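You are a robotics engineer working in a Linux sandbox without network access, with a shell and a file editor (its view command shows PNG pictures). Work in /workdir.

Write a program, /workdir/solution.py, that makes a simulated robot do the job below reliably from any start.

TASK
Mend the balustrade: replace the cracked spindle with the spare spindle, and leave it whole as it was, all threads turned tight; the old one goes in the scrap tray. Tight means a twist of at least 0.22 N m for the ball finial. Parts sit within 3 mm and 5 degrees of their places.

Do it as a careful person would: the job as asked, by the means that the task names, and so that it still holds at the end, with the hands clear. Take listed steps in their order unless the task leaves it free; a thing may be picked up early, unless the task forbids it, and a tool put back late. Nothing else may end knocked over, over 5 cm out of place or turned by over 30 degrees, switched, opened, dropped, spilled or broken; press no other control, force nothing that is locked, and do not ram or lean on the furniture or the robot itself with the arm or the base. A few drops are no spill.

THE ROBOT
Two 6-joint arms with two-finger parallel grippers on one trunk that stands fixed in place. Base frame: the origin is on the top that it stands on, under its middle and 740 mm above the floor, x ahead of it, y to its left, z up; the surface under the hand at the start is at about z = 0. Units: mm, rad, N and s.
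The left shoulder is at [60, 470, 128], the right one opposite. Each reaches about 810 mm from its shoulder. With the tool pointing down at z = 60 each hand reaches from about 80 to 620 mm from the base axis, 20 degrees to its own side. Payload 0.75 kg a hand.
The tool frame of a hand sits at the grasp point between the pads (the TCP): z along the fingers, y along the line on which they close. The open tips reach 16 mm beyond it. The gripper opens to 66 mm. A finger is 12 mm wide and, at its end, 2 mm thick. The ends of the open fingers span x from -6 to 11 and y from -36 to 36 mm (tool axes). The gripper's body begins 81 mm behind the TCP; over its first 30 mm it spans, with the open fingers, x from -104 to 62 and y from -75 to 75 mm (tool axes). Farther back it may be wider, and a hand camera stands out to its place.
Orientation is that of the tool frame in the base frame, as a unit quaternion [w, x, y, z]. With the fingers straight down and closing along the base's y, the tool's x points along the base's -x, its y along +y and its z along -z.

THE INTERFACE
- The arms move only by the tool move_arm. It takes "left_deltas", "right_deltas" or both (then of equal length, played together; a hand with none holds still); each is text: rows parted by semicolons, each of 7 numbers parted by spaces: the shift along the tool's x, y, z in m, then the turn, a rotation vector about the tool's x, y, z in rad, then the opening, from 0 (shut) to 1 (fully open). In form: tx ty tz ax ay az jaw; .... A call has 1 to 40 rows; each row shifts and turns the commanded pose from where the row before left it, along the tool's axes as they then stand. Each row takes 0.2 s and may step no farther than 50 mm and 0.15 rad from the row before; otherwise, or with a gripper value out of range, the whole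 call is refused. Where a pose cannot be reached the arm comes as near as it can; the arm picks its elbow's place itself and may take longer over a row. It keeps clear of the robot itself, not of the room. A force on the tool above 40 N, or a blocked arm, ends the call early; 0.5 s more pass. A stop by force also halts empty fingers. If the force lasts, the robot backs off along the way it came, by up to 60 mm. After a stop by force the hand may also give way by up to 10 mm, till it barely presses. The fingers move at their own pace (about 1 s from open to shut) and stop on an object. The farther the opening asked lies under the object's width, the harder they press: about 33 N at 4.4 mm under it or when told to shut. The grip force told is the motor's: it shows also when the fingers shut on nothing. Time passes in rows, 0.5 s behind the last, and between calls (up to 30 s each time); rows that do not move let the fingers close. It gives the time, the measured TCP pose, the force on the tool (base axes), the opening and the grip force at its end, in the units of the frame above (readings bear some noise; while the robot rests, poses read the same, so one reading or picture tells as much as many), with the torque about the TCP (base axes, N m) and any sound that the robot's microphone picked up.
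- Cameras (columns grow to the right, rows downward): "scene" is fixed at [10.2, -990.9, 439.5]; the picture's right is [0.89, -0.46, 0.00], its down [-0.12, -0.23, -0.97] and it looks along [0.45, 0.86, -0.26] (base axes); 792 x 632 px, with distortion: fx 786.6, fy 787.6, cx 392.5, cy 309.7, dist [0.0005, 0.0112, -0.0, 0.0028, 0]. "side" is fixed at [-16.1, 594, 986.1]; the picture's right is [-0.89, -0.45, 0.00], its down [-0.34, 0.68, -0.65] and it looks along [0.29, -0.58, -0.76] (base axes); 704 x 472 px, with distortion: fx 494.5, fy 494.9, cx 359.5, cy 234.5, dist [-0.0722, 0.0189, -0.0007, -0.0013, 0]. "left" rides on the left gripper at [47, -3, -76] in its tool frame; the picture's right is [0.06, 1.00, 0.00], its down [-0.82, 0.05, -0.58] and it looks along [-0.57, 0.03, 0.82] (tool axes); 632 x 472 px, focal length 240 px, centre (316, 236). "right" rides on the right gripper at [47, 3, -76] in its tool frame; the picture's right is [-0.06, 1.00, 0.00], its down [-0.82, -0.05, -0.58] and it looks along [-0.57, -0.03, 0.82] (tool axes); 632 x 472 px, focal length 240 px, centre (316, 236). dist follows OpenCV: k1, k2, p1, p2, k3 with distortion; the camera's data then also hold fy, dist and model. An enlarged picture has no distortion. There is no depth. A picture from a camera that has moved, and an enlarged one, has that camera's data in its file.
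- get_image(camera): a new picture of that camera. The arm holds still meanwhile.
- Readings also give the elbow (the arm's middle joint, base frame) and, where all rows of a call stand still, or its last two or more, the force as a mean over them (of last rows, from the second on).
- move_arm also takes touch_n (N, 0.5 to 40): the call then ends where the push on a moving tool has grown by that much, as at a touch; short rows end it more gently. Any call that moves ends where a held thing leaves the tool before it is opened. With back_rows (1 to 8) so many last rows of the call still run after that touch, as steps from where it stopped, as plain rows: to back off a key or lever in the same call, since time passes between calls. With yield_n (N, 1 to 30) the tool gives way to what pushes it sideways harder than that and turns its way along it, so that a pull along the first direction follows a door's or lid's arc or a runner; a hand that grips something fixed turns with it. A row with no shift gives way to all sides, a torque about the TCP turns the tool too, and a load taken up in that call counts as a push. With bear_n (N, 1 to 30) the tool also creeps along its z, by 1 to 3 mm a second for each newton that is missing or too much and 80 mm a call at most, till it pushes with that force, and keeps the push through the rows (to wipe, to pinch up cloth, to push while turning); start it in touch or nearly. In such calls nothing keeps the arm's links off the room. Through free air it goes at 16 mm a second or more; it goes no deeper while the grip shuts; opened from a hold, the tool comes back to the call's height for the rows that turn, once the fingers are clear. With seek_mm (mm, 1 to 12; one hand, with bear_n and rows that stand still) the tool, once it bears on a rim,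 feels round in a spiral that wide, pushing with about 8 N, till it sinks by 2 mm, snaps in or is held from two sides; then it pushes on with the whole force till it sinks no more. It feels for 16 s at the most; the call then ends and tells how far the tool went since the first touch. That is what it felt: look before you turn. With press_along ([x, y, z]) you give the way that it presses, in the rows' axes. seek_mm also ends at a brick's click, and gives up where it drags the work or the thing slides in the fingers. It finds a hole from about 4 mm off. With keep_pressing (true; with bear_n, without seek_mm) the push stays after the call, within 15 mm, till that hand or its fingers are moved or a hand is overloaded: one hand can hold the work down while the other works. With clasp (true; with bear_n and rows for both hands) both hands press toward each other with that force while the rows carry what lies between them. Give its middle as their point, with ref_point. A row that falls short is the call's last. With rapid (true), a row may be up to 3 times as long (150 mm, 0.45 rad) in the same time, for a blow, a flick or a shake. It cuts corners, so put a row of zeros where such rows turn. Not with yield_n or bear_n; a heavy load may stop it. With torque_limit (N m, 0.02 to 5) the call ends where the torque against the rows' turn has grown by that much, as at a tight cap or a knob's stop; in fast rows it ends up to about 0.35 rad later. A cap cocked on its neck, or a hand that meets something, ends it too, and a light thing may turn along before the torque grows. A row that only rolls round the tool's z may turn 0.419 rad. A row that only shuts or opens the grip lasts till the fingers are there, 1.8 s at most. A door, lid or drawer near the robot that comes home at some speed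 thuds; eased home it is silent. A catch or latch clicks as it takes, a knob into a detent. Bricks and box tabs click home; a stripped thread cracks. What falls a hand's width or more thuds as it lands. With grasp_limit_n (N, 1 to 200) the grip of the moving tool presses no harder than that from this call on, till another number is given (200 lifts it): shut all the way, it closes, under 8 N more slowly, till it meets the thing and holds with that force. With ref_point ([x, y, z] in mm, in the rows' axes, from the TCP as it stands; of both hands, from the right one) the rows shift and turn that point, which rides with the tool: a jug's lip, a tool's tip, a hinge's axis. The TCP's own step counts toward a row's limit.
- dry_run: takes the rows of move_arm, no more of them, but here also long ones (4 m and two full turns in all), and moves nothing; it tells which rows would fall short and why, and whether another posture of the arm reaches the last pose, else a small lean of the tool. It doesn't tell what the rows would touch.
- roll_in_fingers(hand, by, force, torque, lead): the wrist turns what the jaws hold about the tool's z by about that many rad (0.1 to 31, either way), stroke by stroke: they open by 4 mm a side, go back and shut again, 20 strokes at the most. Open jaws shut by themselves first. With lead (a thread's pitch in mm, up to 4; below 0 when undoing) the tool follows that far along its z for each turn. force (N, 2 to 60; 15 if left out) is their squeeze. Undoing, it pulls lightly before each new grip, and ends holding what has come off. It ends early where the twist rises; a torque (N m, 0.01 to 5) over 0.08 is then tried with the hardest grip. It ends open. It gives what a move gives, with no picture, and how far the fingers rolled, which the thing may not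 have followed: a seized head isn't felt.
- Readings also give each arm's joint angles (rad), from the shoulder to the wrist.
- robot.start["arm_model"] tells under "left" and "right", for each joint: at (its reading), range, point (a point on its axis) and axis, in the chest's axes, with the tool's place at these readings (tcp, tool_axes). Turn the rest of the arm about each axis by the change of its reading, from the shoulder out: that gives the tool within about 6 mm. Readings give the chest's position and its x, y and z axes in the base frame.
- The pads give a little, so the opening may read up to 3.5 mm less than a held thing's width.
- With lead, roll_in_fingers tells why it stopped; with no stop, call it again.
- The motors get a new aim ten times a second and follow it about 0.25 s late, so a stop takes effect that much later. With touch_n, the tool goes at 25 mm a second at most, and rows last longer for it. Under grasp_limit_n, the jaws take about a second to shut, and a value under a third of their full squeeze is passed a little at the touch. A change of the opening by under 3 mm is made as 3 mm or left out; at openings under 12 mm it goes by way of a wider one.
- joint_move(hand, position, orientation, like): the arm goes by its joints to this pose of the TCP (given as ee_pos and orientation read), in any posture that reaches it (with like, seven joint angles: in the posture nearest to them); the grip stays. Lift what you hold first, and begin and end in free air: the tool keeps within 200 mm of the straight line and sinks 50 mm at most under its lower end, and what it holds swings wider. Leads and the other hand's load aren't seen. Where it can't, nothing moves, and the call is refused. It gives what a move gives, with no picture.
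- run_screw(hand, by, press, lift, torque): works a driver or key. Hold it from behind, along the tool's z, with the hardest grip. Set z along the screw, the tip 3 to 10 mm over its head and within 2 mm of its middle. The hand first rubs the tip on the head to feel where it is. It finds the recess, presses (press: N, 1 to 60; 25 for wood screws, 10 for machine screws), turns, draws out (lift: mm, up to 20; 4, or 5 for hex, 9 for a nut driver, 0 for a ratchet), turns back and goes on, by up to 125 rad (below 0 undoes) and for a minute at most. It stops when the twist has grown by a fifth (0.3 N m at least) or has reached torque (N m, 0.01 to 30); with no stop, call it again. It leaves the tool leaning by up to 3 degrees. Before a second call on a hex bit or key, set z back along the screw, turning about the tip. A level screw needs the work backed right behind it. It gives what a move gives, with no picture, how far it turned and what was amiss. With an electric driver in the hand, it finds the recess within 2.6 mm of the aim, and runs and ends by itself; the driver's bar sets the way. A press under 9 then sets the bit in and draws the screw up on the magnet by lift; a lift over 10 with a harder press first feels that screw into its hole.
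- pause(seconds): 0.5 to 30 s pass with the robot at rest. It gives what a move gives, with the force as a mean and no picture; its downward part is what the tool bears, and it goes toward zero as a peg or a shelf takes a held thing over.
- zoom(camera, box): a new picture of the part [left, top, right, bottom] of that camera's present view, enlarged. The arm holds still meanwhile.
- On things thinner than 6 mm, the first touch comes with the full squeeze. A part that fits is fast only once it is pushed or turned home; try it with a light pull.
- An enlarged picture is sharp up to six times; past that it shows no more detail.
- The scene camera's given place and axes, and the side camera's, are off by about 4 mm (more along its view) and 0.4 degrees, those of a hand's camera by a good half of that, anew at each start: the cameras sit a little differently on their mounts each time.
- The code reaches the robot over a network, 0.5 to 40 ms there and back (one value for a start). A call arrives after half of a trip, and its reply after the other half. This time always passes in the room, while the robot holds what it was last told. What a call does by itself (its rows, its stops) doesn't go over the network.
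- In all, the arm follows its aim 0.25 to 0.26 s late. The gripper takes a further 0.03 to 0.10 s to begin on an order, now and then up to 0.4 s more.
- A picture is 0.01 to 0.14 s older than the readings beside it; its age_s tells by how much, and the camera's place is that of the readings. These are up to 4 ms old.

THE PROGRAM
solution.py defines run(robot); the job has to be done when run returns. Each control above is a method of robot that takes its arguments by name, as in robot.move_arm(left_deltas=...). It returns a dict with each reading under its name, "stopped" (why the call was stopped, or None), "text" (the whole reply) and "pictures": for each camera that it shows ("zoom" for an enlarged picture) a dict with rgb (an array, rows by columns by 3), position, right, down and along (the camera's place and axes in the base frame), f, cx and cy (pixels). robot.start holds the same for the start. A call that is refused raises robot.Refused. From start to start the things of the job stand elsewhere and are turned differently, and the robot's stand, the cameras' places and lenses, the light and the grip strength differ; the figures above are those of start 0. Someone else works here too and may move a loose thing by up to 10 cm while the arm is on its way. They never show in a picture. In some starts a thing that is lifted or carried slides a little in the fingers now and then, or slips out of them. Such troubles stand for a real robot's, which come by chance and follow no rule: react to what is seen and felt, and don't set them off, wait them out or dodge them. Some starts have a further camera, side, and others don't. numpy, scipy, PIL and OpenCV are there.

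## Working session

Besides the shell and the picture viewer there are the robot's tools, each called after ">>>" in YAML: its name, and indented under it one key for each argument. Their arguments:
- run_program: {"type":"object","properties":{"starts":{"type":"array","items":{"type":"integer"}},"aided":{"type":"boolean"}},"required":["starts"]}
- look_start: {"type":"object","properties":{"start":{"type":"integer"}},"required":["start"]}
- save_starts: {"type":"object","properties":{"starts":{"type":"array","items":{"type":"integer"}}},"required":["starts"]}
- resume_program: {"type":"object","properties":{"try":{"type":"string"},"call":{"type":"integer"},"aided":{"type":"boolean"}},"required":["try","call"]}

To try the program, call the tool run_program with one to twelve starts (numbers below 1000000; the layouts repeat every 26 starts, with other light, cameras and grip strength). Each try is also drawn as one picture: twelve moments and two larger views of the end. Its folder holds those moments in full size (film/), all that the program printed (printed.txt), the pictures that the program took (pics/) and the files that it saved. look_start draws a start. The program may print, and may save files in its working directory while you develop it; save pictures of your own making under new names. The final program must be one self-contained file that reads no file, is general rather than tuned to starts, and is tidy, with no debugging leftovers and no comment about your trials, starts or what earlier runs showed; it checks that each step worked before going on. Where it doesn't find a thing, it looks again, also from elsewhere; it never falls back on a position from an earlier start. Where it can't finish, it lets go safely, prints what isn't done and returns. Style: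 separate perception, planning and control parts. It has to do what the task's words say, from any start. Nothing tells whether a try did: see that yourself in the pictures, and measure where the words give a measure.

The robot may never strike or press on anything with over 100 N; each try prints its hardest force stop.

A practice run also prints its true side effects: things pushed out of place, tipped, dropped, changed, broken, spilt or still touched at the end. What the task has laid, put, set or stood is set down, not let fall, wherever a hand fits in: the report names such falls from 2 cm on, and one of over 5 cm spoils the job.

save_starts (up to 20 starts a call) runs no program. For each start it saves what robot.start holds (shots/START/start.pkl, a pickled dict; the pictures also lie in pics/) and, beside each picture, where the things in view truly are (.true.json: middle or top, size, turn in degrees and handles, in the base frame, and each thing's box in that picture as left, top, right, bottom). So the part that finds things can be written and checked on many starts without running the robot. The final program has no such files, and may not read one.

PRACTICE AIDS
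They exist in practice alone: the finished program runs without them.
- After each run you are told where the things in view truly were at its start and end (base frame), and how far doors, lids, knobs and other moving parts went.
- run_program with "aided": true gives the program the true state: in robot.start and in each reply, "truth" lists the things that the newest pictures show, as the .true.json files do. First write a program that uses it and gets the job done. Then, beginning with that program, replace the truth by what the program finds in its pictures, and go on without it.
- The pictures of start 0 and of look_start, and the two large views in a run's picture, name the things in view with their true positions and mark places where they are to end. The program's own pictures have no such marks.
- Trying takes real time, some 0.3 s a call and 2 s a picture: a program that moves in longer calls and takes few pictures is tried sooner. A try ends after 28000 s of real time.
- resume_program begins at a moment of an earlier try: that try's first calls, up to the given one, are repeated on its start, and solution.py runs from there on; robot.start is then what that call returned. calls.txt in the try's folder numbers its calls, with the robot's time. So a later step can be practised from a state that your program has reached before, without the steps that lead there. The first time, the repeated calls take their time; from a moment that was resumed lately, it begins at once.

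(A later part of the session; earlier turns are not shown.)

>>> run_program:
  starts: [0,13,3]
  aided: true

```text
start 0: the program ran to its end; ended at 1087 s after 570 calls; force stops 0; side effects: none; picture: runs/010_start0/film.png
truly, at the start (base frame, mm): spindle middle [285.0, -13.0, 71.0], turned -90.0 degrees; spindle middle [285.0, -71.0, 71.0], turned -90.0 degrees; spare spindle middle [375.0, -353.0, 75.0], turned -71.0 degrees; spindle middle [285.0, -187.0, 71.0], turned -90.0 degrees; top rail middle [285.0, -100.0, 130.0], turned -90.0 degrees; ball finial middle [285.0, 45.0, 159.0], turned -90.0 degrees; ball finial middle [285.0, -245.0, 159.0], turned -90.0 degrees; cracked spindle middle [285.0, -129.0, 71.0], turned -90.0 degrees; gallery scrap top [285.0, 245.0, 4.0], turned -90.0 degrees; drilled block middle [375.0, -353.0, 13.0], turned -71.0 degrees; scrap tray middle [285.0, 245.0, 18.0], turned -90.0 degrees; leaflet middle [616.0, -407.0, 133.0], turned -102.0 degrees
truly, at the end (base frame, mm): spindle middle [285.0, -13.0, 71.0], turned -90.0 degrees; spindle middle [285.0, -71.0, 71.0], turned -75.0 degrees; spare spindle middle [285.0, -129.0, 71.0], turned -1.0 degrees; spindle middle [285.0, -187.0, 71.0], turned -90.0 degrees; top rail middle [285.0, -100.0, 130.0], turned -90.0 degrees; ball finial middle [285.0, 45.0, 160.0], turned 129.0 degrees; ball finial middle [285.0, -245.0, 160.0], turned 91.0 degrees; cracked spindle middle [284.0, 323.0, 14.0], turned -2.0 degrees; gallery scrap top [283.0, 288.0, 4.0], turned -90.0 degrees; scrap tray middle [283.0, 288.0, 18.0], turned -90.0 degrees; drilled block middle [374.0, -353.0, 13.0], turned -71.0 degrees; leaflet middle [616.0, -407.0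, 133.0], turned -102.0 degrees

start 13: the program ran to its end; ended at 46 s after 18 calls; force stops 0; side effects: none; picture: runs/010_start13/film.png
truly, at the start (base frame, mm): spindle middle [135.0, -13.0, 71.0], turned -90.0 degrees; spindle middle [135.0, -71.0, 71.0], turned -90.0 degrees; spare spindle middle [9.0, -256.0, 75.0], turned -102.0 degrees; spindle middle [135.0, -187.0, 71.0], turned -90.0 degrees; top rail middle [135.0, -100.0, 130.0], turned -90.0 degrees; ball finial middle [135.0, 45.0, 159.0], turned -90.0 degrees; ball finial middle [135.0, -245.0, 159.0], turned -90.0 degrees; cracked spindle middle [135.0, -129.0, 71.0], turned -90.0 degrees; gallery scrap top [135.0, 245.0, 4.0], turned -90.0 degrees; leaflet middle [392.0, -386.0, 133.0], turned -106.0 degrees; scrap tray middle [135.0, 245.0, 18.0], turned -90.0 degrees; drilled block middle [9.0, -256.0, 13.0], turned -102.0 degrees
truly, at the end (base frame, mm): spindle middle [135.0, -13.0, 71.0], turned -90.0 degrees; spindle middle [135.0, -71.0, 71.0], turned -90.0 degrees; spare spindle middle [9.0, -256.0, 75.0], turned -102.0 degrees; spindle middle [135.0, -187.0, 71.0], turned -90.0 degrees; top rail middle [135.0, -100.0, 130.0], turned -90.0 degrees; ball finial middle [135.0, 45.0, 159.0], turned -90.0 degrees; ball finial middle [135.0, -245.0, 159.0], turned -90.0 degrees; cracked spindle middle [135.0, -129.0, 71.0], turned -90.0 degrees; gallery scrap top [135.0, 245.0, 4.0], turned -90.0 degrees; leaflet middle [392.0, -386.0, 133.0], turned -106.0 degrees; scrap tray middle [135.0, 245.0, 18.0], turned -90.0 degrees; drilled block middle [9.0, -256.0, 13.0], turned -102.0 degrees
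w
    try: return fn(*a, **k)
                ~~^^^^^^^^^
  File "solution.py", line 1250, in survey
    raise Trouble('the balustrade was not found')
<run_path>.Trouble: the balustrade was not found

start 3: the program ran to its end; ended at 621 s after 351 calls; force stops 0; side effects: gallery spindle2 is still touched; picture: runs/010_start3/film.png
truly, at the start (base frame, mm): spindle middle [285.0, 87.0, 71.0], turned -90.0 degrees; spindle middle [285.0, 29.0, 71.0], turned -90.0 degrees; spare spindle middle [348.0, -303.0, 75.0], turned -123.0 degrees; spindle middle [285.0, -87.0, 71.0], turned -90.0 degrees; top rail middle [285.0, 0.0, 130.0], turned -90.0 degrees; ball finial middle [285.0, 145.0, 159.0], turned -90.0 degrees; ball finial middle [285.0, -145.0, 159.0], turned -90.0 degrees; cracked spindle middle [285.0, -29.0, 71.0], turned -90.0 degrees; gallery scrap top [285.0, 345.0, 4.0], turned -90.0 degrees; drilled block middle [348.0, -303.0, 13.0], turned -123.0 degrees; scrap tray middle [285.0, 345.0, 18.0], turned -90.0 degrees
truly, at the end (base frame, mm): spindle middle [285.0, 87.0, 71.0], turned -90.0 degrees; spindle middle [285.0, 29.0, 71.0], turned -90.0 degrees; spare spindle middle [285.0, -28.0, 71.0], turned -65.0 degrees; spindle middle [285.0, -87.0, 71.0], turned -90.0 degrees; top rail middle [478.0, -166.0, 8.0], turned -90.0 degrees; ball finial middle [127.0, 213.0, 22.0], turned -15.0 degrees; ball finial middle [129.0, -199.0, 22.0], turned -14.0 degrees; cracked spindle middle [286.0, 350.0, 14.0], turned -2.0 degrees; gallery scrap top [285.0, 344.0, 4.0], turned -90.0 degrees; drilled block middle [348.0, -303.0, 13.0], turned -123.0 degrees; scrap tray middle [285.0, 344.0, 18.0], turned -90.0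 degrees
turn fn(*a, **k)
                ~~^^^^^^^^^
  File "solution.py", line 1427, in fit_spare
    raise Trouble('the spare spindle did not go home')
<run_path>.Trouble: the spare spindle did not go home
```

```bash
cd /workdir && wc -l src/*.py && ls runs | tail -20 && cat src/a_geom.py src/b_edges.py
```

```text
   89 src/a_geom.py
  340 src/b_edges.py
   91 src/c_models.py
  105 src/d_search.py
  158 src/e_scene.py
  122 src/f_kin.py
   97 src/g_plan.py
  182 src/h_arm.py
  335 src/i_job.py
   97 src/z_debug.py
 1616 total
003_start0
004_start0
005_start1
005_start12
005_start3
005_start9
006_start2
006_start6
007_start0
008_start0
009_start0
010_start0
010_start13
010_start3
"""Mend the balustrade: swap the cracked spindle for the spare one.

The file has four parts: geometry, perception, planning and control, followed by the job itself.
Lengths are in mm and poses are 4 x 4 matrices in the robot's base frame unless stated otherwise.
"""
import numpy as np
import cv2
from scipy.spatial.transform import Rotation

# ======================================================================================
# Geometry
# ======================================================================================

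UP = np.array([0.0, 0.0, 1.0])
DEG = np.pi / 180


def unit(v):
    v = np.asarray(v, float)
    return v / np.maximum(np.linalg.norm(v, axis=-1, keepdims=True), 1e-12)


def rot(vector):
    return cv2.Rodrigues(np.asarray(vector, float))[0]


def rot_z(angle):
    return rot([0, 0, angle])


def rotvec(matrix):
    return Rotation.from_matrix(matrix).as_rotvec()


def frame(position=(0, 0, 0), axes=None):
    pose = np.eye(4)
    pose[:3, 3] = position
    if axes is not None:
        pose[:3, :3] = axes
    return pose


def inverse(pose):
    return frame(-pose[:3, :3].T @ pose[:3, 3], pose[:3, :3].T)


def apply(pose, points):
    return np.asarray(points, float) @ pose[:3, :3].T + pose[:3, 3]


def nudged(pose, step):
    """The pose shifted by step[:3] and turned about its origin by step[3:], in outer axes."""
    return frame(pose[:3, 3] + step[:3], rot(step[3:]) @ pose[:3, :3])


def shifted(pose, shift):
    return frame(pose[:3, 3] + shift, pose[:3, :3])


def difference(pose, other):
    """The step for which nudged(other, step) is pose."""
    return np.r_[pose[:3, 3] - other[:3, 3], rotvec(pose[:3, :3] @ other[:3, :3].T)]


def spread(shift, turn_degrees):
    """Six standard deviations of a pose."""
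    return np.r_[np.broadcast_to(shift, 3), np.broadcast_to(turn_degrees, 3) * DEG]


def heading(pose):
    return np.arctan2(pose[1, 0], pose[0, 0])


def tilt(pose):
    return np.arccos(np.clip(pose[2, 2], -1, 1))


def wrapped(angle, period=2 * np.pi):
    return (angle + period / 2) % period - period / 2


def turning(start, end):
    """The least rotation that takes one direction to another."""
    start, end = unit(start), unit(end)
    axis = np.cross(start, end)
    if np.linalg.norm(axis) < 1e-9:
        return np.eye(3) if start @ end > 0 else rot(np.pi * unit(np.cross(start, [0.6, 0.8, 0.0])))
    return rot(unit(axis) * np.arctan2(np.linalg.norm(axis), start @ end))


# ======================================================================================
# Perception: fitting outlines of known solids to the edges in a picture
# ======================================================================================


class Box:
    """A box along the axes of its body."""

    def __init__(self, centre, size, stuff, trusted=True):
        self.centre, self.half = np.array(centre, float), np.array(size, float) / 2
        self.stuff, self.trusted = stuff, trusted

    def hull(self):
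        signs = np.array([[a, b, c] for a in (-1, 1) for b in (-1, 1) for c in (-1, 1)])
        return self.centre + signs * self.half

    def hit(self, eye, rays):
        rays = np.where(np.abs(rays) < 1e-9, 1e-9, rays)
        a, b = (self.centre - self.half - eye) / rays, (self.centre + self.half - eye) / rays
        near, far = np.minimum(a, b).max(1), np.maximum(a, b).min(1)
        return np.where((near < far) & (near > 0), near, np.inf)

    def outline(self, eye, step):
        """Points on the silhouette seen from the eye, with their outward normals."""
        points, normals = [np.zeros((0, 3))], [np.zeros((0, 3))]
        offset = eye - self.centre
        for k in range(3):
            i, j = (k + 1) % 3, (k + 2) % 3
            for a, b in ((-1, -1), (-1, 1), (1, -1), (1, 1)):
                if (a * offset[i] > self.half[i]) == (b * offset[j] > self.half[j]):
                    continue
                out = np.zeros(3)
                out[i], out[j] = a, b
                along = np.outer(spaced(step - self.half[k], self.half[k] - step, step), np.eye(3)[k])
                points.append(self.centre + out * self.half + along)
                normal = unit(np.cross(np.eye(3)[k], offset - out * self.half))
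                normals.append(np.tile(normal * np.sign(normal @ out), (len(along), 1)))
        return np.vstack(points), np.vstack(normals)


class Ball:
    def __init__(self, centre, radius, stuff, trusted=True):
        self.centre, self.radius = np.array(centre, float), radius
        self.stuff, self.trusted = stuff, trusted

    def hull(self):
        around = ring(np.linspace(0, 2 * np.pi, 12, endpoint=False))
        return self.centre + self.radius * np.vstack(
            [around * np.cos(a) + UP * np.sin(a) for a in np.linspace(-1.5, 1.5, 7)])

    def hit(self, eye, rays):
        middle = rays @ (self.centre - eye)
        square = self.radius ** 2 - np.sum((self.centre - eye) ** 2) + middle ** 2
        return np.where((square > 0) & (middle > 0), middle - np.sqrt(np.abs(square)), np.inf)

    def outline(self, eye, step):
        offset = eye - self.centre
        share = min(self.radius / np.linalg.norm(offset), 0.99)
        around = ring(spaced(0, 2 * np.pi, step / self.radius)) @ turning(UP, offset).T
        normals = share * unit(offset) + np.sqrt(1 - share ** 2) * around
        return self.centre + self.radius * normals, normals


class Lathe:
    """A solid turned about an upright axis of its body; the profile lists (height, radius)."""

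    def __init__(self, centre, profile, stuff, trusted=True):
        self.centre = np.array(centre, float)
        self.profile = np.array([(profile[0][0], 0), *profile, (profile[-1][0], 0)], float)
        self.stuff, self.trusted = stuff, trusted

    def hull(self):
        around = ring(np.linspace(0, 2 * np.pi, 12, endpoint=False))
        return self.centre + np.vstack([around * r + UP * z for z, r in self.profile[1:-1]])

    def hit(self, eye, rays):
        eye = eye - self.centre
        nearest = np.full(len(rays), np.inf)
        level = np.maximum(np.sum(rays[:, :2] ** 2, 1), 1e-12)
        miss = (rays[:, 0] * eye[1] - rays[:, 1] * eye[0]) ** 2 / level
        close = miss < self.profile[:, 1].max() ** 2
        rays, found = rays[close], nearest[close]
        with np.errstate(divide='ignore', invalid='ignore'):
            for (z0, r0), (z1, r1) in zip(self.profile, self.profile[1:]):
                if z0 == z1:
                    t = (z0 - eye[2]) / rays[:, 2]
                    r = np.linalg.norm(eye[:2] + t[:, None] * rays[:, :2], axis=1)
                    found = np.where((t > 0) & (t < found) & ((r - r0) * (r - r1) <= 0), t, found)
                    continue
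                slope = (r1 - r0) / (z1 - z0)
                r = r0 + slope * (eye[2] - z0)
                a = level[close] - (slope * rays[:, 2]) ** 2
                b = rays[:, :2] @ eye[:2] - r * slope * rays[:, 2]
                root = np.sqrt(b * b - a * (eye[:2] @ eye[:2] - r * r))
                for t in ((-b - root) / a, (-b + root) / a):
                    z = eye[2] + t * rays[:, 2]
                    found = np.where((t > 0) & (t < found) & (z >= z0) & (z <= z1), t, found)
        nearest[close] = found
        return nearest

    def outline(self, eye, step):
        eye = eye - self.centre
        run = np.diff(self.profile, axis=0)
        faces = unit(np.c_[run[:, 0], -run[:, 1]])
        away, bearing = max(np.hypot(*eye[:2]), 1e-6), np.arctan2(eye[1], eye[0])
        points, normals = [np.zeros((0, 3))], [np.zeros((0, 3))]
        for k, (z, r) in enumerate(self.profile[:-1]):
            out, up = faces[k]
            cosine = (r - up * (eye[2] - z) / out) / away if out > 1e-6 else 2
            if abs(cosine) < 1:
                zr = self.profile[k] + np.outer(spaced(0, 1, step / np.linalg.norm(run[k])), run[k])
                for radial in ring(bearing + np.array([-1, 1]) * np.arccos(cosine)):
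                    points.append(np.outer(zr[:, 1], radial) + np.outer(zr[:, 0], UP))
                    normals.append(np.tile(out * radial + up * UP, (len(zr), 1)))
            if k and faces[k - 1, 0] * up - faces[k - 1, 1] * out > 0:
                radial = ring(spaced(0, 2 * np.pi, step / r))
                rim = r * radial + z * UP
                sides = [face[0] * radial + face[1] * UP for face in faces[k - 1:k + 1]]
                facing = [np.sum(side * (eye - rim), 1) for side in sides]
                normal = unit(sides[0] * np.abs(facing[1])[:, None] + sides[1] * np.abs(facing[0])[:, None])
                points.append(rim[facing[0] * facing[1] < 0])
                normals.append(normal[facing[0] * facing[1] < 0])
        return self.centre + np.vstack(points), np.vstack(normals)


class Hole:
    """The mouth of an upright bore, seen from above."""
    stuff = 'hole'

    def __init__(self, centre, radius, trusted=True):
        self.centre, self.radius, self.trusted = np.array(centre, float), radius, trusted

    def hull(self):
        return self.centre + self.radius * ring(np.linspace(0, 2 * np.pi, 12, endpoint=False))

    def hit(self, eye, rays):
        t = (self.centre[2] + 0.05 - eye[2]) / np.minimum(rays[:, 2], -1e-9)
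        inside = np.linalg.norm(eye[:2] + t[:, None] * rays[:, :2] - self.centre[:2], axis=1) < self.radius
        return np.where(inside & (t > 0), t, np.inf)

    def outline(self, eye, step):
        radial = ring(spaced(0, 2 * np.pi, 0.7 * step / self.radius))
        points = self.centre + self.radius * radial
        normals = unit(np.cross(np.cross(UP, radial), eye - points))
        return points, normals * np.sign(np.sum(normals * radial, 1))[:, None]


def ring(angles):
    return np.c_[np.cos(angles), np.sin(angles), np.zeros(len(angles))]


def spaced(low, high, step):
    count = max(1, int(round((high - low) / step)))
    return low + (np.arange(count) + 0.5) * (high - low) / count


class Body:
    """Shapes that move as one. Only the outline of a measured body is matched to a picture."""

    def __init__(self, shapes, pose, measured=True):
        self.shapes, self.pose, self.measured = shapes, pose, measured


class View:
    """A picture, free of distortion, with its pinhole model."""

    def __init__(self, picture):
        rgb = np.ascontiguousarray(picture['rgb'], np.uint8)
        self.f, self.centre = float(picture['f']), np.array([picture['cx'], picture['cy']]) - 0.5
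        if picture.get('dist') is not None:
            lens = np.array([[self.f, 0, self.centre[0]], [0, picture.get('fy', self.f), self.centre[1]], [0, 0, 1]])
            ideal = lens.copy()
            ideal[1, 1] = self.f
            rgb = cv2.undistort(rgb, lens, np.asarray(picture['dist'], float), None, ideal)
        self.rgb = rgb.astype(np.float32)
        self.size = np.array(rgb.shape[1::-1])
        axes = np.c_[picture['right'], picture['down'], picture['along']]
        self.told = frame(picture['position'], Rotation.from_matrix(axes).as_matrix())
        self.blind = np.zeros(rgb.shape[:2], np.uint8)

    def project(self, camera, points):
        local = apply(inverse(camera), points)
        return self.centre + self.f * local[..., :2] / np.maximum(local[..., 2:], 1.0)

    def rays(self, camera, pixels):
        flat = (np.atleast_2d(pixels) - self.centre) / self.f
        return unit(np.c_[flat, np.ones(len(flat))]) @ camera[:3, :3].T

    def on_level(self, camera, pixels, height):
        """Where the rays of these pixels meet a level plane."""
        rays = self.rays(camera, pixels)
        return camera[:3, 3] + rays * ((height - camera[2, 3]) / np.minimum(rays[:, 2:], -0.05))

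    def sees(self, pixels, margin=3):
        inside = np.all((pixels >= margin) & (pixels <= self.size - 1 - margin), axis=-1)
        spot = np.clip(np.round(pixels), 0, self.size - 1).astype(int)
        return inside & (self.blind[spot[..., 1], spot[..., 0]] == 0)

    def colours(self, pixels):
        flat = np.asarray(pixels, np.float32).reshape(len(pixels), -1, 2)
        found = cv2.remap(self.rgb, flat, None, cv2.INTER_LINEAR, borderMode=cv2.BORDER_REPLICATE)
        return found.reshape(np.shape(pixels)[:-1] + (3,))

    def silhouette(self, camera, bodies, scale=1.0):
        mask = np.zeros(np.round(self.size[::-1] * scale).astype(int), np.uint8)
        for body in bodies:
            for shape in body.shapes:
                pixels = (self.project(camera, apply(body.pose, shape.hull())) + 0.5) * scale - 0.5
                corners = np.round(np.clip(pixels, -1e4, 1e4) * 8).astype(np.int32)
                cv2.fillConvexPoly(mask, cv2.convexHull(corners), 1, shift=3)
        return mask


def tones(rgb):
    """Warmth (log red over green), blueness (log blue over green) and log brightness."""
    logs = np.log(np.maximum(rgb, 0) + 6)
    return np.stack([logs[..., 0] - logs[..., 1], logs[..., 2] - logs[..., 1], logs.mean(-1)], -1)


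# For (inside, outside): weights on the tones, scaled so that a clear edge makes a step of about 1.
CONTRASTS = {
    ('wood', 'table'): (1.4, 0, 0),
    ('dark', 'table'): (1.6, 0, 0),
    ('pale', 'table'): (1.3, -1.3, 0),
    ('grey', 'table'): (2.0, 0, -0.7),
    ('red', 'table'): (0.9, 0, 0),
    ('pale', 'wood'): (-2.6, 0, 0.4),
    ('grey', 'wood'): (-2.5, 0, 0),
    ('dark', 'wood'): (-1.0, 0, -1.3),
    ('hole', 'wood'): (0, 0, -1.3),
    ('pale', 'red'): (-1.4, 0, 0),
    ('grey', 'red'): (-1.2, 0, 0),
}
CONTRASTS.update({(b, a): tuple(-w for w in weights) for (a, b), weights in list(CONTRASTS.items())
                  if (b, a) not in CONTRASTS and a != 'hole'})


def first_hits(eye, rays, bodies):
    """For each ray, the distance to the first surface and what that surface is made of."""
    depth, stuff = np.full(len(rays), np.inf), np.full(len(rays), 'table', dtype='U6')
    for body in bodies:
        local_eye, local_rays = apply(inverse(body.pose), eye), rays @ body.pose[:3, :3]
        for shape in body.shapes:
            distance = shape.hit(local_eye, local_rays)
            stuff[distance < depth] = shape.stuff
            depth = np.minimum(depth, distance)
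    return depth, stuff


def expected_edges(view, camera, bodies, spacing=3.0):
    """The outline points that should show: body index, body point, pixel, pixel normal, contrast."""
    eye, parts = camera[:3, 3], []
    for index, body in enumerate(bodies):
        local_eye = apply(inverse(body.pose), eye)
        for shape in body.shapes if body.measured else ():
            if shape.trusted:
                step = max(spacing * np.linalg.norm(local_eye - shape.centre) / view.f, 0.5)
                points, normals = shape.outline(local_eye, step)
                parts.append((np.full(len(points), index), points, apply(body.pose, points),
                              normals @ body.pose[:3, :3].T, np.full(len(points), shape.stuff, dtype='U6')))
    owner, local, points, normals, stuff = (np.concatenate(column) for column in zip(*parts))
    pixels = view.project(camera, points)
    keep = view.sees(pixels) & ((points - eye) @ camera[:3, 2] > 10)
    owner, local, points, stuff, pixels = owner[keep], local[keep], points[keep], stuff[keep], pixels[keep]
    across = unit((normals[keep] @ camera[:3, :3])[:, :2])
    probes = np.concatenate([pixels + across * offset for offset in (-3, -0.4, 0.4, 3)])
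    depth, met = (column.reshape(4, -1) for column in first_hits(eye, view.rays(camera, probes), bodies))
    distance = np.linalg.norm(points - eye, axis=1)
    weights = np.array([CONTRASTS.get(pair, (0, 0, 0)) for pair in zip(stuff, met[2])]).reshape(-1, 3)
    keep = ((met[0] == stuff) & (met[1] == stuff) & (met[2] == met[3]) & weights.any(1)
            & (depth[2] > distance - 3) & (depth[1] > distance - 25))
    return owner[keep], local[keep], pixels[keep], across[keep], weights[keep]


def find_edges(view, pixels, across, weights, reach):
    """Along each normal, the offset in pixels of the best matching edge, and its strength."""
    if not len(pixels):
        return np.zeros(0), np.zeros(0)
    offsets = np.arange(-reach - 4, reach + 5.0)
    line = pixels[:, None] + offsets[None, :, None] * across[:, None]
    aside = across[:, None, ::-1] * [1, -1]
    colours = sum(view.colours(line + aside * side) for side in (-1, 0, 1)) / 3
    feature = np.sum(tones(colours) * weights[:, None], -1)
    count = 2 * reach + 1
    step = sum(feature[:, 4 - k:4 - k + count] - feature[:, 4 + k:4 + k + count] for k in (1, 2, 3)) / 3
    seen = view.sees(line, 0)
    step = np.where(seen[:, 1:1 + count] & seen[:, 7:7 + count], step, 0)
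    rows = np.arange(len(pixels))
    peak = (step >= np.c_[step[:, :1] + 1, step[:, :-1]]) & (step >= np.c_[step[:, 1:], step[:, -1:] + 1])
    score = np.where(peak, np.minimum(step, 0.8), 0) * np.exp(-0.5 * (offsets[4:-4] / reach) ** 2)
    best = score.argmax(1)
    strength = np.where(score[rows, best] > 0, step[rows, best], 0)
    window = colours[rows[:, None], best[:, None] + np.arange(1, 8)]
    change = window[:, 0] - window[:, -1]
    inside = np.sum((window[:, 1:-1] - window[:, -1:]) * change[:, None], -1) / (np.sum(change ** 2, -1)[:, None] + 1)
    return offsets[best + 4] + np.clip(np.clip(inside, 0, 1).sum(1) - 2.5, -1.5, 1.5), strength


class Fit:
    """Parameters in units of their prior spread, with the evidence that backs them."""

    def __init__(self, values, covariance, matched, expected):
        self.values, self.covariance, self.matched, self.expected = values, covariance, matched, expected
        self.share = matched / max(expected, 1)


def fit_outlines(views, layout, count, reaches=(10, 6, 3, 3), start=None, edges=expected_edges):
    """Fit parameters with a unit normal prior. layout(values) gives (camera poses, bodies)."""
    values = np.zeros(count) if start is None else np.array(start, float)
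    matched, expected, information = 0, 0, np.eye(count)
    for reach in reaches:
        cameras, bodies = layout(values)
        sights = []
        for view, camera in zip(views, cameras):
            owner, local, pixels, across, weights = edges(view, camera, bodies)
            offset, strength = find_edges(view, pixels, across, weights, reach)
            sights.append((owner, local, pixels + across * offset[:, None], across, strength))
        clear = np.concatenate([sight[4] for sight in sights]) > 0.3

        def misses(trial):
            trial_cameras, trial_bodies = layout(trial)
            poses = np.array([body.pose for body in trial_bodies])
            found = []
            for view, camera, (owner, local, target, across, _) in zip(views, trial_cameras, sights):
                points = np.einsum('nij,nj->ni', poses[owner, :3, :3], local) + poses[owner, :3, 3]
                found.append(np.sum((view.project(camera, points) - target) * across, 1))
            return np.concatenate(found)

        miss = misses(values)
        slopes = np.array([(misses(values + 0.01 * axis) - miss) / 0.01 for axis in np.eye(count)]).T
        step, noise = np.zeros(count), max(1.0, reach / 3)
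        for width in np.geomspace(reach, max(0.7, reach / 6), 6):
            weight = clear / (1 + ((miss + slopes @ step) / width) ** 2) ** 2 / noise ** 2
            information = slopes.T @ (slopes * weight[:, None]) + np.eye(count)
            step = -np.linalg.solve(information, slopes.T @ (weight * miss) + values)
        values = values + step
        matched, expected = int(np.sum(clear & (np.abs(miss + slopes @ step) < 1.2))), len(miss)
    return Fit(values, np.linalg.inv(information), matched, expected)
```

```bash
cd /workdir && cat src/c_models.py src/d_search.py
```

```text
# ======================================================================================
# Perception: the gripper and the parts of the job
# ======================================================================================

CAMERA_MOUNTS = {'left': frame((47.4, -2.8, -76.7), rot((-0.4904, -0.4618, 1.4594))),
                 'right': frame((47.1, 2.9, -76.5), rot((-0.4691, -0.4979, 1.5748)))}
# Straight edges of the finger on the tool's +y side, from its gripping face: tip, far side, back.
FINGER_EDGES = np.array([[[5.8, 0.15, 16.4], [-1.2, 0.0, 15.95]],
                         [[-4.1, 0.66, 10.0], [-23.6, 6.06, -44.0]],
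                         [[9.1, 4.5, 10.2], [15.45, 18.26, -21.2]]])
FINGER_HULLS = (np.array([[8.1, 0, 16.5], [-2.1, 0, 16.5], [8, 2, 16.5], [-29.7, 7.5, -61], [-25.7, 8, -71],
                          [22.3, 33, -55], [21.3, 6, -47]]),
                np.array([[x, y, z] for x, z in ((21.3, -46), (29.3, -49), (33.3, -56), (29.3, -69), (-20.7, -69))
                          for y in (6, 38)]))


def finger_points(points, side, gap):
    return points * [1, side, 1] + [0, side * gap / 2, 0]


def hide_fingers(view, mount, gap):
    """Mark the pixels that the hand's own fingers cover."""
    for side in (-1, 1):
        for hull in FINGER_HULLS:
            pixels = view.project(mount, finger_points(hull, side, gap))
            cv2.fillConvexPoly(view.blind, cv2.convexHull(np.round(pixels).astype(np.int32)), 1)
    view.blind = cv2.dilate(view.blind, np.ones((5, 5), np.uint8))


def fit_mount(views, mount, gap):
    """Where a hand's camera truly sits on its tool, from the edges of the fingers."""
    scale = spread(2.2, 0.2)

    def edges(view, camera, _):
        points, ahead, inside = [], [], []
        for side in (-1, 1):
            for start, end in FINGER_EDGES:
                share = spaced(0, 1, 1.2 / np.linalg.norm(end - start))[:, None]
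                points.append(finger_points(start + share * (end - start), side, gap))
                ahead.append(finger_points(start + (share + 0.01) * (end - start), side, gap))
                inside.append(finger_points(np.tile([6, 4, -10], (len(share), 1)), side, gap))
        pixels, ahead, inside = (view.project(camera, np.vstack(p)) for p in (points, ahead, inside))
        across = unit(ahead - pixels)[:, ::-1] * [1, -1]
        across *= np.sign(np.sum(across * (pixels - inside), 1))[:, None]
        return np.zeros(len(pixels), int), np.vstack(points), pixels, across, np.tile([0, 0, -0.8], (len(pixels), 1))

    def layout(values):
        return [nudged(mount, values * scale)] * len(views), [Body([], np.eye(4))]

    fit = fit_outlines(views, layout, 6, (30, 14, 6, 3, 3), edges=edges)
    return nudged(mount, fit.values * scale), fit



# The work frame lies on the table under the middle of the rail, with y along the rail.
BASE_TOP, POST_TOP, RAIL_TOP, STUD_TOP = 22.0, 122.0, 138.0, 148.0
POSTS, SEATS = (-145.0, 145.0), (-87.0, -29.0, 29.0, 87.0)
BALL_HEIGHT, BALL_RADIUS = 26.3, 17.1
TENON, BLOCK_TOP, TRAY_FLOOR = 13.0, 26.0, 4.0
SPINDLE_PROFILE = [(-13, 5), (0, 5), (0, 10.5), (11, 10.5), (15, 6.5), (30, 11), (66, 6), (77, 6), (82, 9), (86, 6),
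                   (88, 9.5), (99, 9.5), (99, 5), (108, 5), (111, 2.8)]

FRAME = [Box([20, 0, 11], [100, 350, 22], 'wood'),
         *(Box([24.8, y, 16.75], [48, 39, 33.5], 'pale') for y in (-184.8, 184.8)),
         *(Box([0, y, z], [27, 27, 22], 'wood', False) for y in POSTS for z in (33, 111)),
         *(Lathe([0, y, 0], [(44, 12), (100, 12)], 'wood', False) for y in POSTS),
         *(Lathe([0, y, 0], [(POST_TOP, 4), (STUD_TOP, 4)], 'brass', False) for y in POSTS)]
RAIL = [Box([0, 0, 8], [32, 336, 16], 'wood'), *(Hole([0, y, 16], 5.55) for y in SEATS),
        *(Hole([0, y, 16], 4.55) for y in POSTS)]
FINIAL = [Ball([0, 0, BALL_HEIGHT], BALL_RADIUS, 'dark'), Lathe([0, 0, 0], [(0, 13), (10, 13)], 'dark', False)]
BLOCK = [Box([0, 0, 13], [70, 70, 26], 'pale')]
TRAY = [Box([0, 0, 2], [120, 200, 4], 'red'),
        *(Box([x, 0, 16.5], [3, 200, 33], 'red') for x in (-58.5, 58.5)),
        *(Box([0, y, 16.5], [120, 3, 33], 'red') for y in (-98.5, 98.5))]


def spindle(stuff, foot=0.0):
    return [Lathe([0, 0, foot], SPINDLE_PROFILE, stuff)]


class Part(Body):
    """A thing of the job. Its looks repeat when it is turned by `period` about its z; 0 means that it is round."""

    def __init__(self, name, shapes, pose, period=0.0, width=0.0, measured=False):
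        super().__init__(shapes, pose, measured)
        self.name, self.period, self.width = name, period, width

    @property
    def place(self):
        return self.pose[:3, 3]


# ======================================================================================
# Perception: finding things by their colour
# ======================================================================================

# Tones relative to the table's: (mean, spread).
STUFF_TONES = {'table': ((0, 0, 0), (0.05, 0.05, 0.35)),
               'wood': ((0.72, -0.34, -0.08), (0.06, 0.09, 0.3)),
               'dark': ((0.6, -0.25, -0.62), (0.06, 0.1, 0.22)),
               'pale': ((0.44, -0.29, 0.08), (0.05, 0.05, 0.22)),
               'grey': ((0.38, -0.12, -0.2), (0.05, 0.045, 0.33)),
               'red': ((1.05, -0.1, -0.25), (0.19, 0.06, 0.35))}


def table_tone(sights):
    """The commonest tone on the level in front of the robot; the cameras are given in its base frame."""
    spots = np.mgrid[80:450:6, -450:450:6, 0:1].reshape(3, -1).T
    found = []
    for view, camera in sights:
        pixels = view.project(camera, spots)
        found.append(tones(view.colours(pixels[view.sees(pixels)])))
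    found = np.vstack(found)
    counts, *bins = np.histogram2d(found[:, 0], found[:, 1], 40, [(-1, 1), (-1, 1)])
    peak = [edges[k] + 0.025 for edges, k in zip(bins, np.unravel_index(counts.argmax(), counts.shape))]
    return np.median(found[np.linalg.norm(found[:, :2] - peak, axis=1) < 0.12], 0)


class Sight:
    """A view with its camera's pose in the work frame."""

    def __init__(self, view, camera, table):
        self.view, self.camera = view, camera
        self.tones, self.maps = tones(cv2.GaussianBlur(view.rgb, (0, 0), 0.8)) - table, {}

    def likeness(self, stuff, points):
        """At each point, from -1 (something else shows there) over 0 (out of view) to 1 (this stuff shows)."""
        if stuff not in self.maps:
            mean, width = STUFF_TONES[stuff]
            square = np.sum(((self.tones - mean) / width) ** 2, -1)
            self.maps[stuff] = np.pad(np.where(self.view.blind, 0, 2 / (1 + (square / 8) ** 2) - 1), 1)
        spot = np.clip(self.view.project(self.camera, points) + 1.5, 0, self.view.size + 1).astype(int)
        return self.maps[stuff][spot[..., 1], spot[..., 0]]


def top_samples(shapes, rest):
    """Points on the top of a resting thing, and on the table around it, by stuff."""
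    hull = apply(rest, np.vstack([shape.hull() for shape in shapes]))
    low, high = hull.min(0), hull.max(0)
    margin = 6 + 0.12 * min(high[:2] - low[:2])
    step = np.sqrt(np.prod(high[:2] - low[:2] + 2 * margin) / 260)
    grid = np.array([[x, y, 0] for x in spaced(low[0] - margin, high[0] + margin, step)
                     for y in spaced(low[1] - margin, high[1] + margin, step)])
    eye = 1e4 * UP
    rays = unit(grid - eye)
    depth, stuff = first_hits(eye, rays, [Body(shapes, rest)])
    points = np.where(np.isfinite(depth)[:, None], eye + rays * np.minimum(depth, 1e5)[:, None], grid)
    return {name: points[stuff == name] for name in set(stuff) if name in STUFF_TONES}, step


def search(sights, shapes, centre, radius, turns, rest=np.eye(4), count=3):
    """The likeliest places of a thing resting on the table, as (score up to 1, pose)."""
    samples, step = top_samples(shapes, rest)
    step = max(step, radius / 50)
    across = spaced(-radius, radius, step)
    places = np.array([[x, y, 0] for x in across for y in across if np.hypot(x, y) <= radius]) + [*centre[:2], 0]
    inner = sum(len(points) for name, points in samples.items() if name != 'table')
    scores = np.zeros((len(turns), len(places)))
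    for k, turn in enumerate(turns):
        for sight in sights:
            score = sum(sight.likeness(name, places[:, None] + points @ rot_z(turn).T).sum(1)
                        * (0.35 / len(points) if name == 'table' else 0.65 / inner) for name, points in samples.items())
            scores[k] = np.maximum(scores[k], score)
    found = []
    for _ in range(count):
        k, n = np.unravel_index(scores.argmax(), scores.shape)
        found.append((scores[k, n], frame(places[n], rot_z(turns[k])) @ rest))
        alike = np.abs(wrapped(np.asarray(turns) - turns[k])) < 0.4
        scores[np.ix_(alike, np.linalg.norm(places - places[n], axis=1) < 2.5 * step)] = -1
    return found


def refine(sights, body, others, spreads, reaches=(8, 5, 3, 3), pivot=np.eye(4)):
    """Fit one body's pose to the sights. It may move by the spreads along and about the axes of the pivot."""
    occluders = [Body(other.shapes, other.pose, False) for other in others]
    hinge = frame(apply(body.pose, pivot[:3, 3]), pivot[:3, :3])
    free = np.diag(spreads)[:, np.asarray(spreads) > 0]

    def placed(values):
        return hinge @ nudged(np.eye(4), free @ values) @ inverse(hinge) @ body.pose

    def layout(values):
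        return [sight.camera for sight in sights], [Body(body.shapes, placed(values)), *occluders]

    fit = fit_outlines([sight.view for sight in sights], layout, free.shape[1], reaches)
    return placed(fit.values), fit


def locate_tool(view, mount, tool, doubt, bodies):
    """The tool's pose in the work frame from the bodies that are in place, with its covariance and the fit."""
    root = np.linalg.cholesky(2 * doubt + np.diag(spread(1.0, 0.3) ** 2))
    blur = view.f * (np.linalg.norm(root[:3]) / 250 + np.linalg.norm(root[3:]))
    reaches = [reach for reach in (40, 25, 15, 8) if reach < 2.5 * blur] + [5, 3, 3]
    fit = fit_outlines([view], lambda values: ([nudged(tool, root @ values) @ mount], bodies), 6, reaches)
    return nudged(tool, root @ fit.values), root @ fit.covariance @ root.T, fit
```

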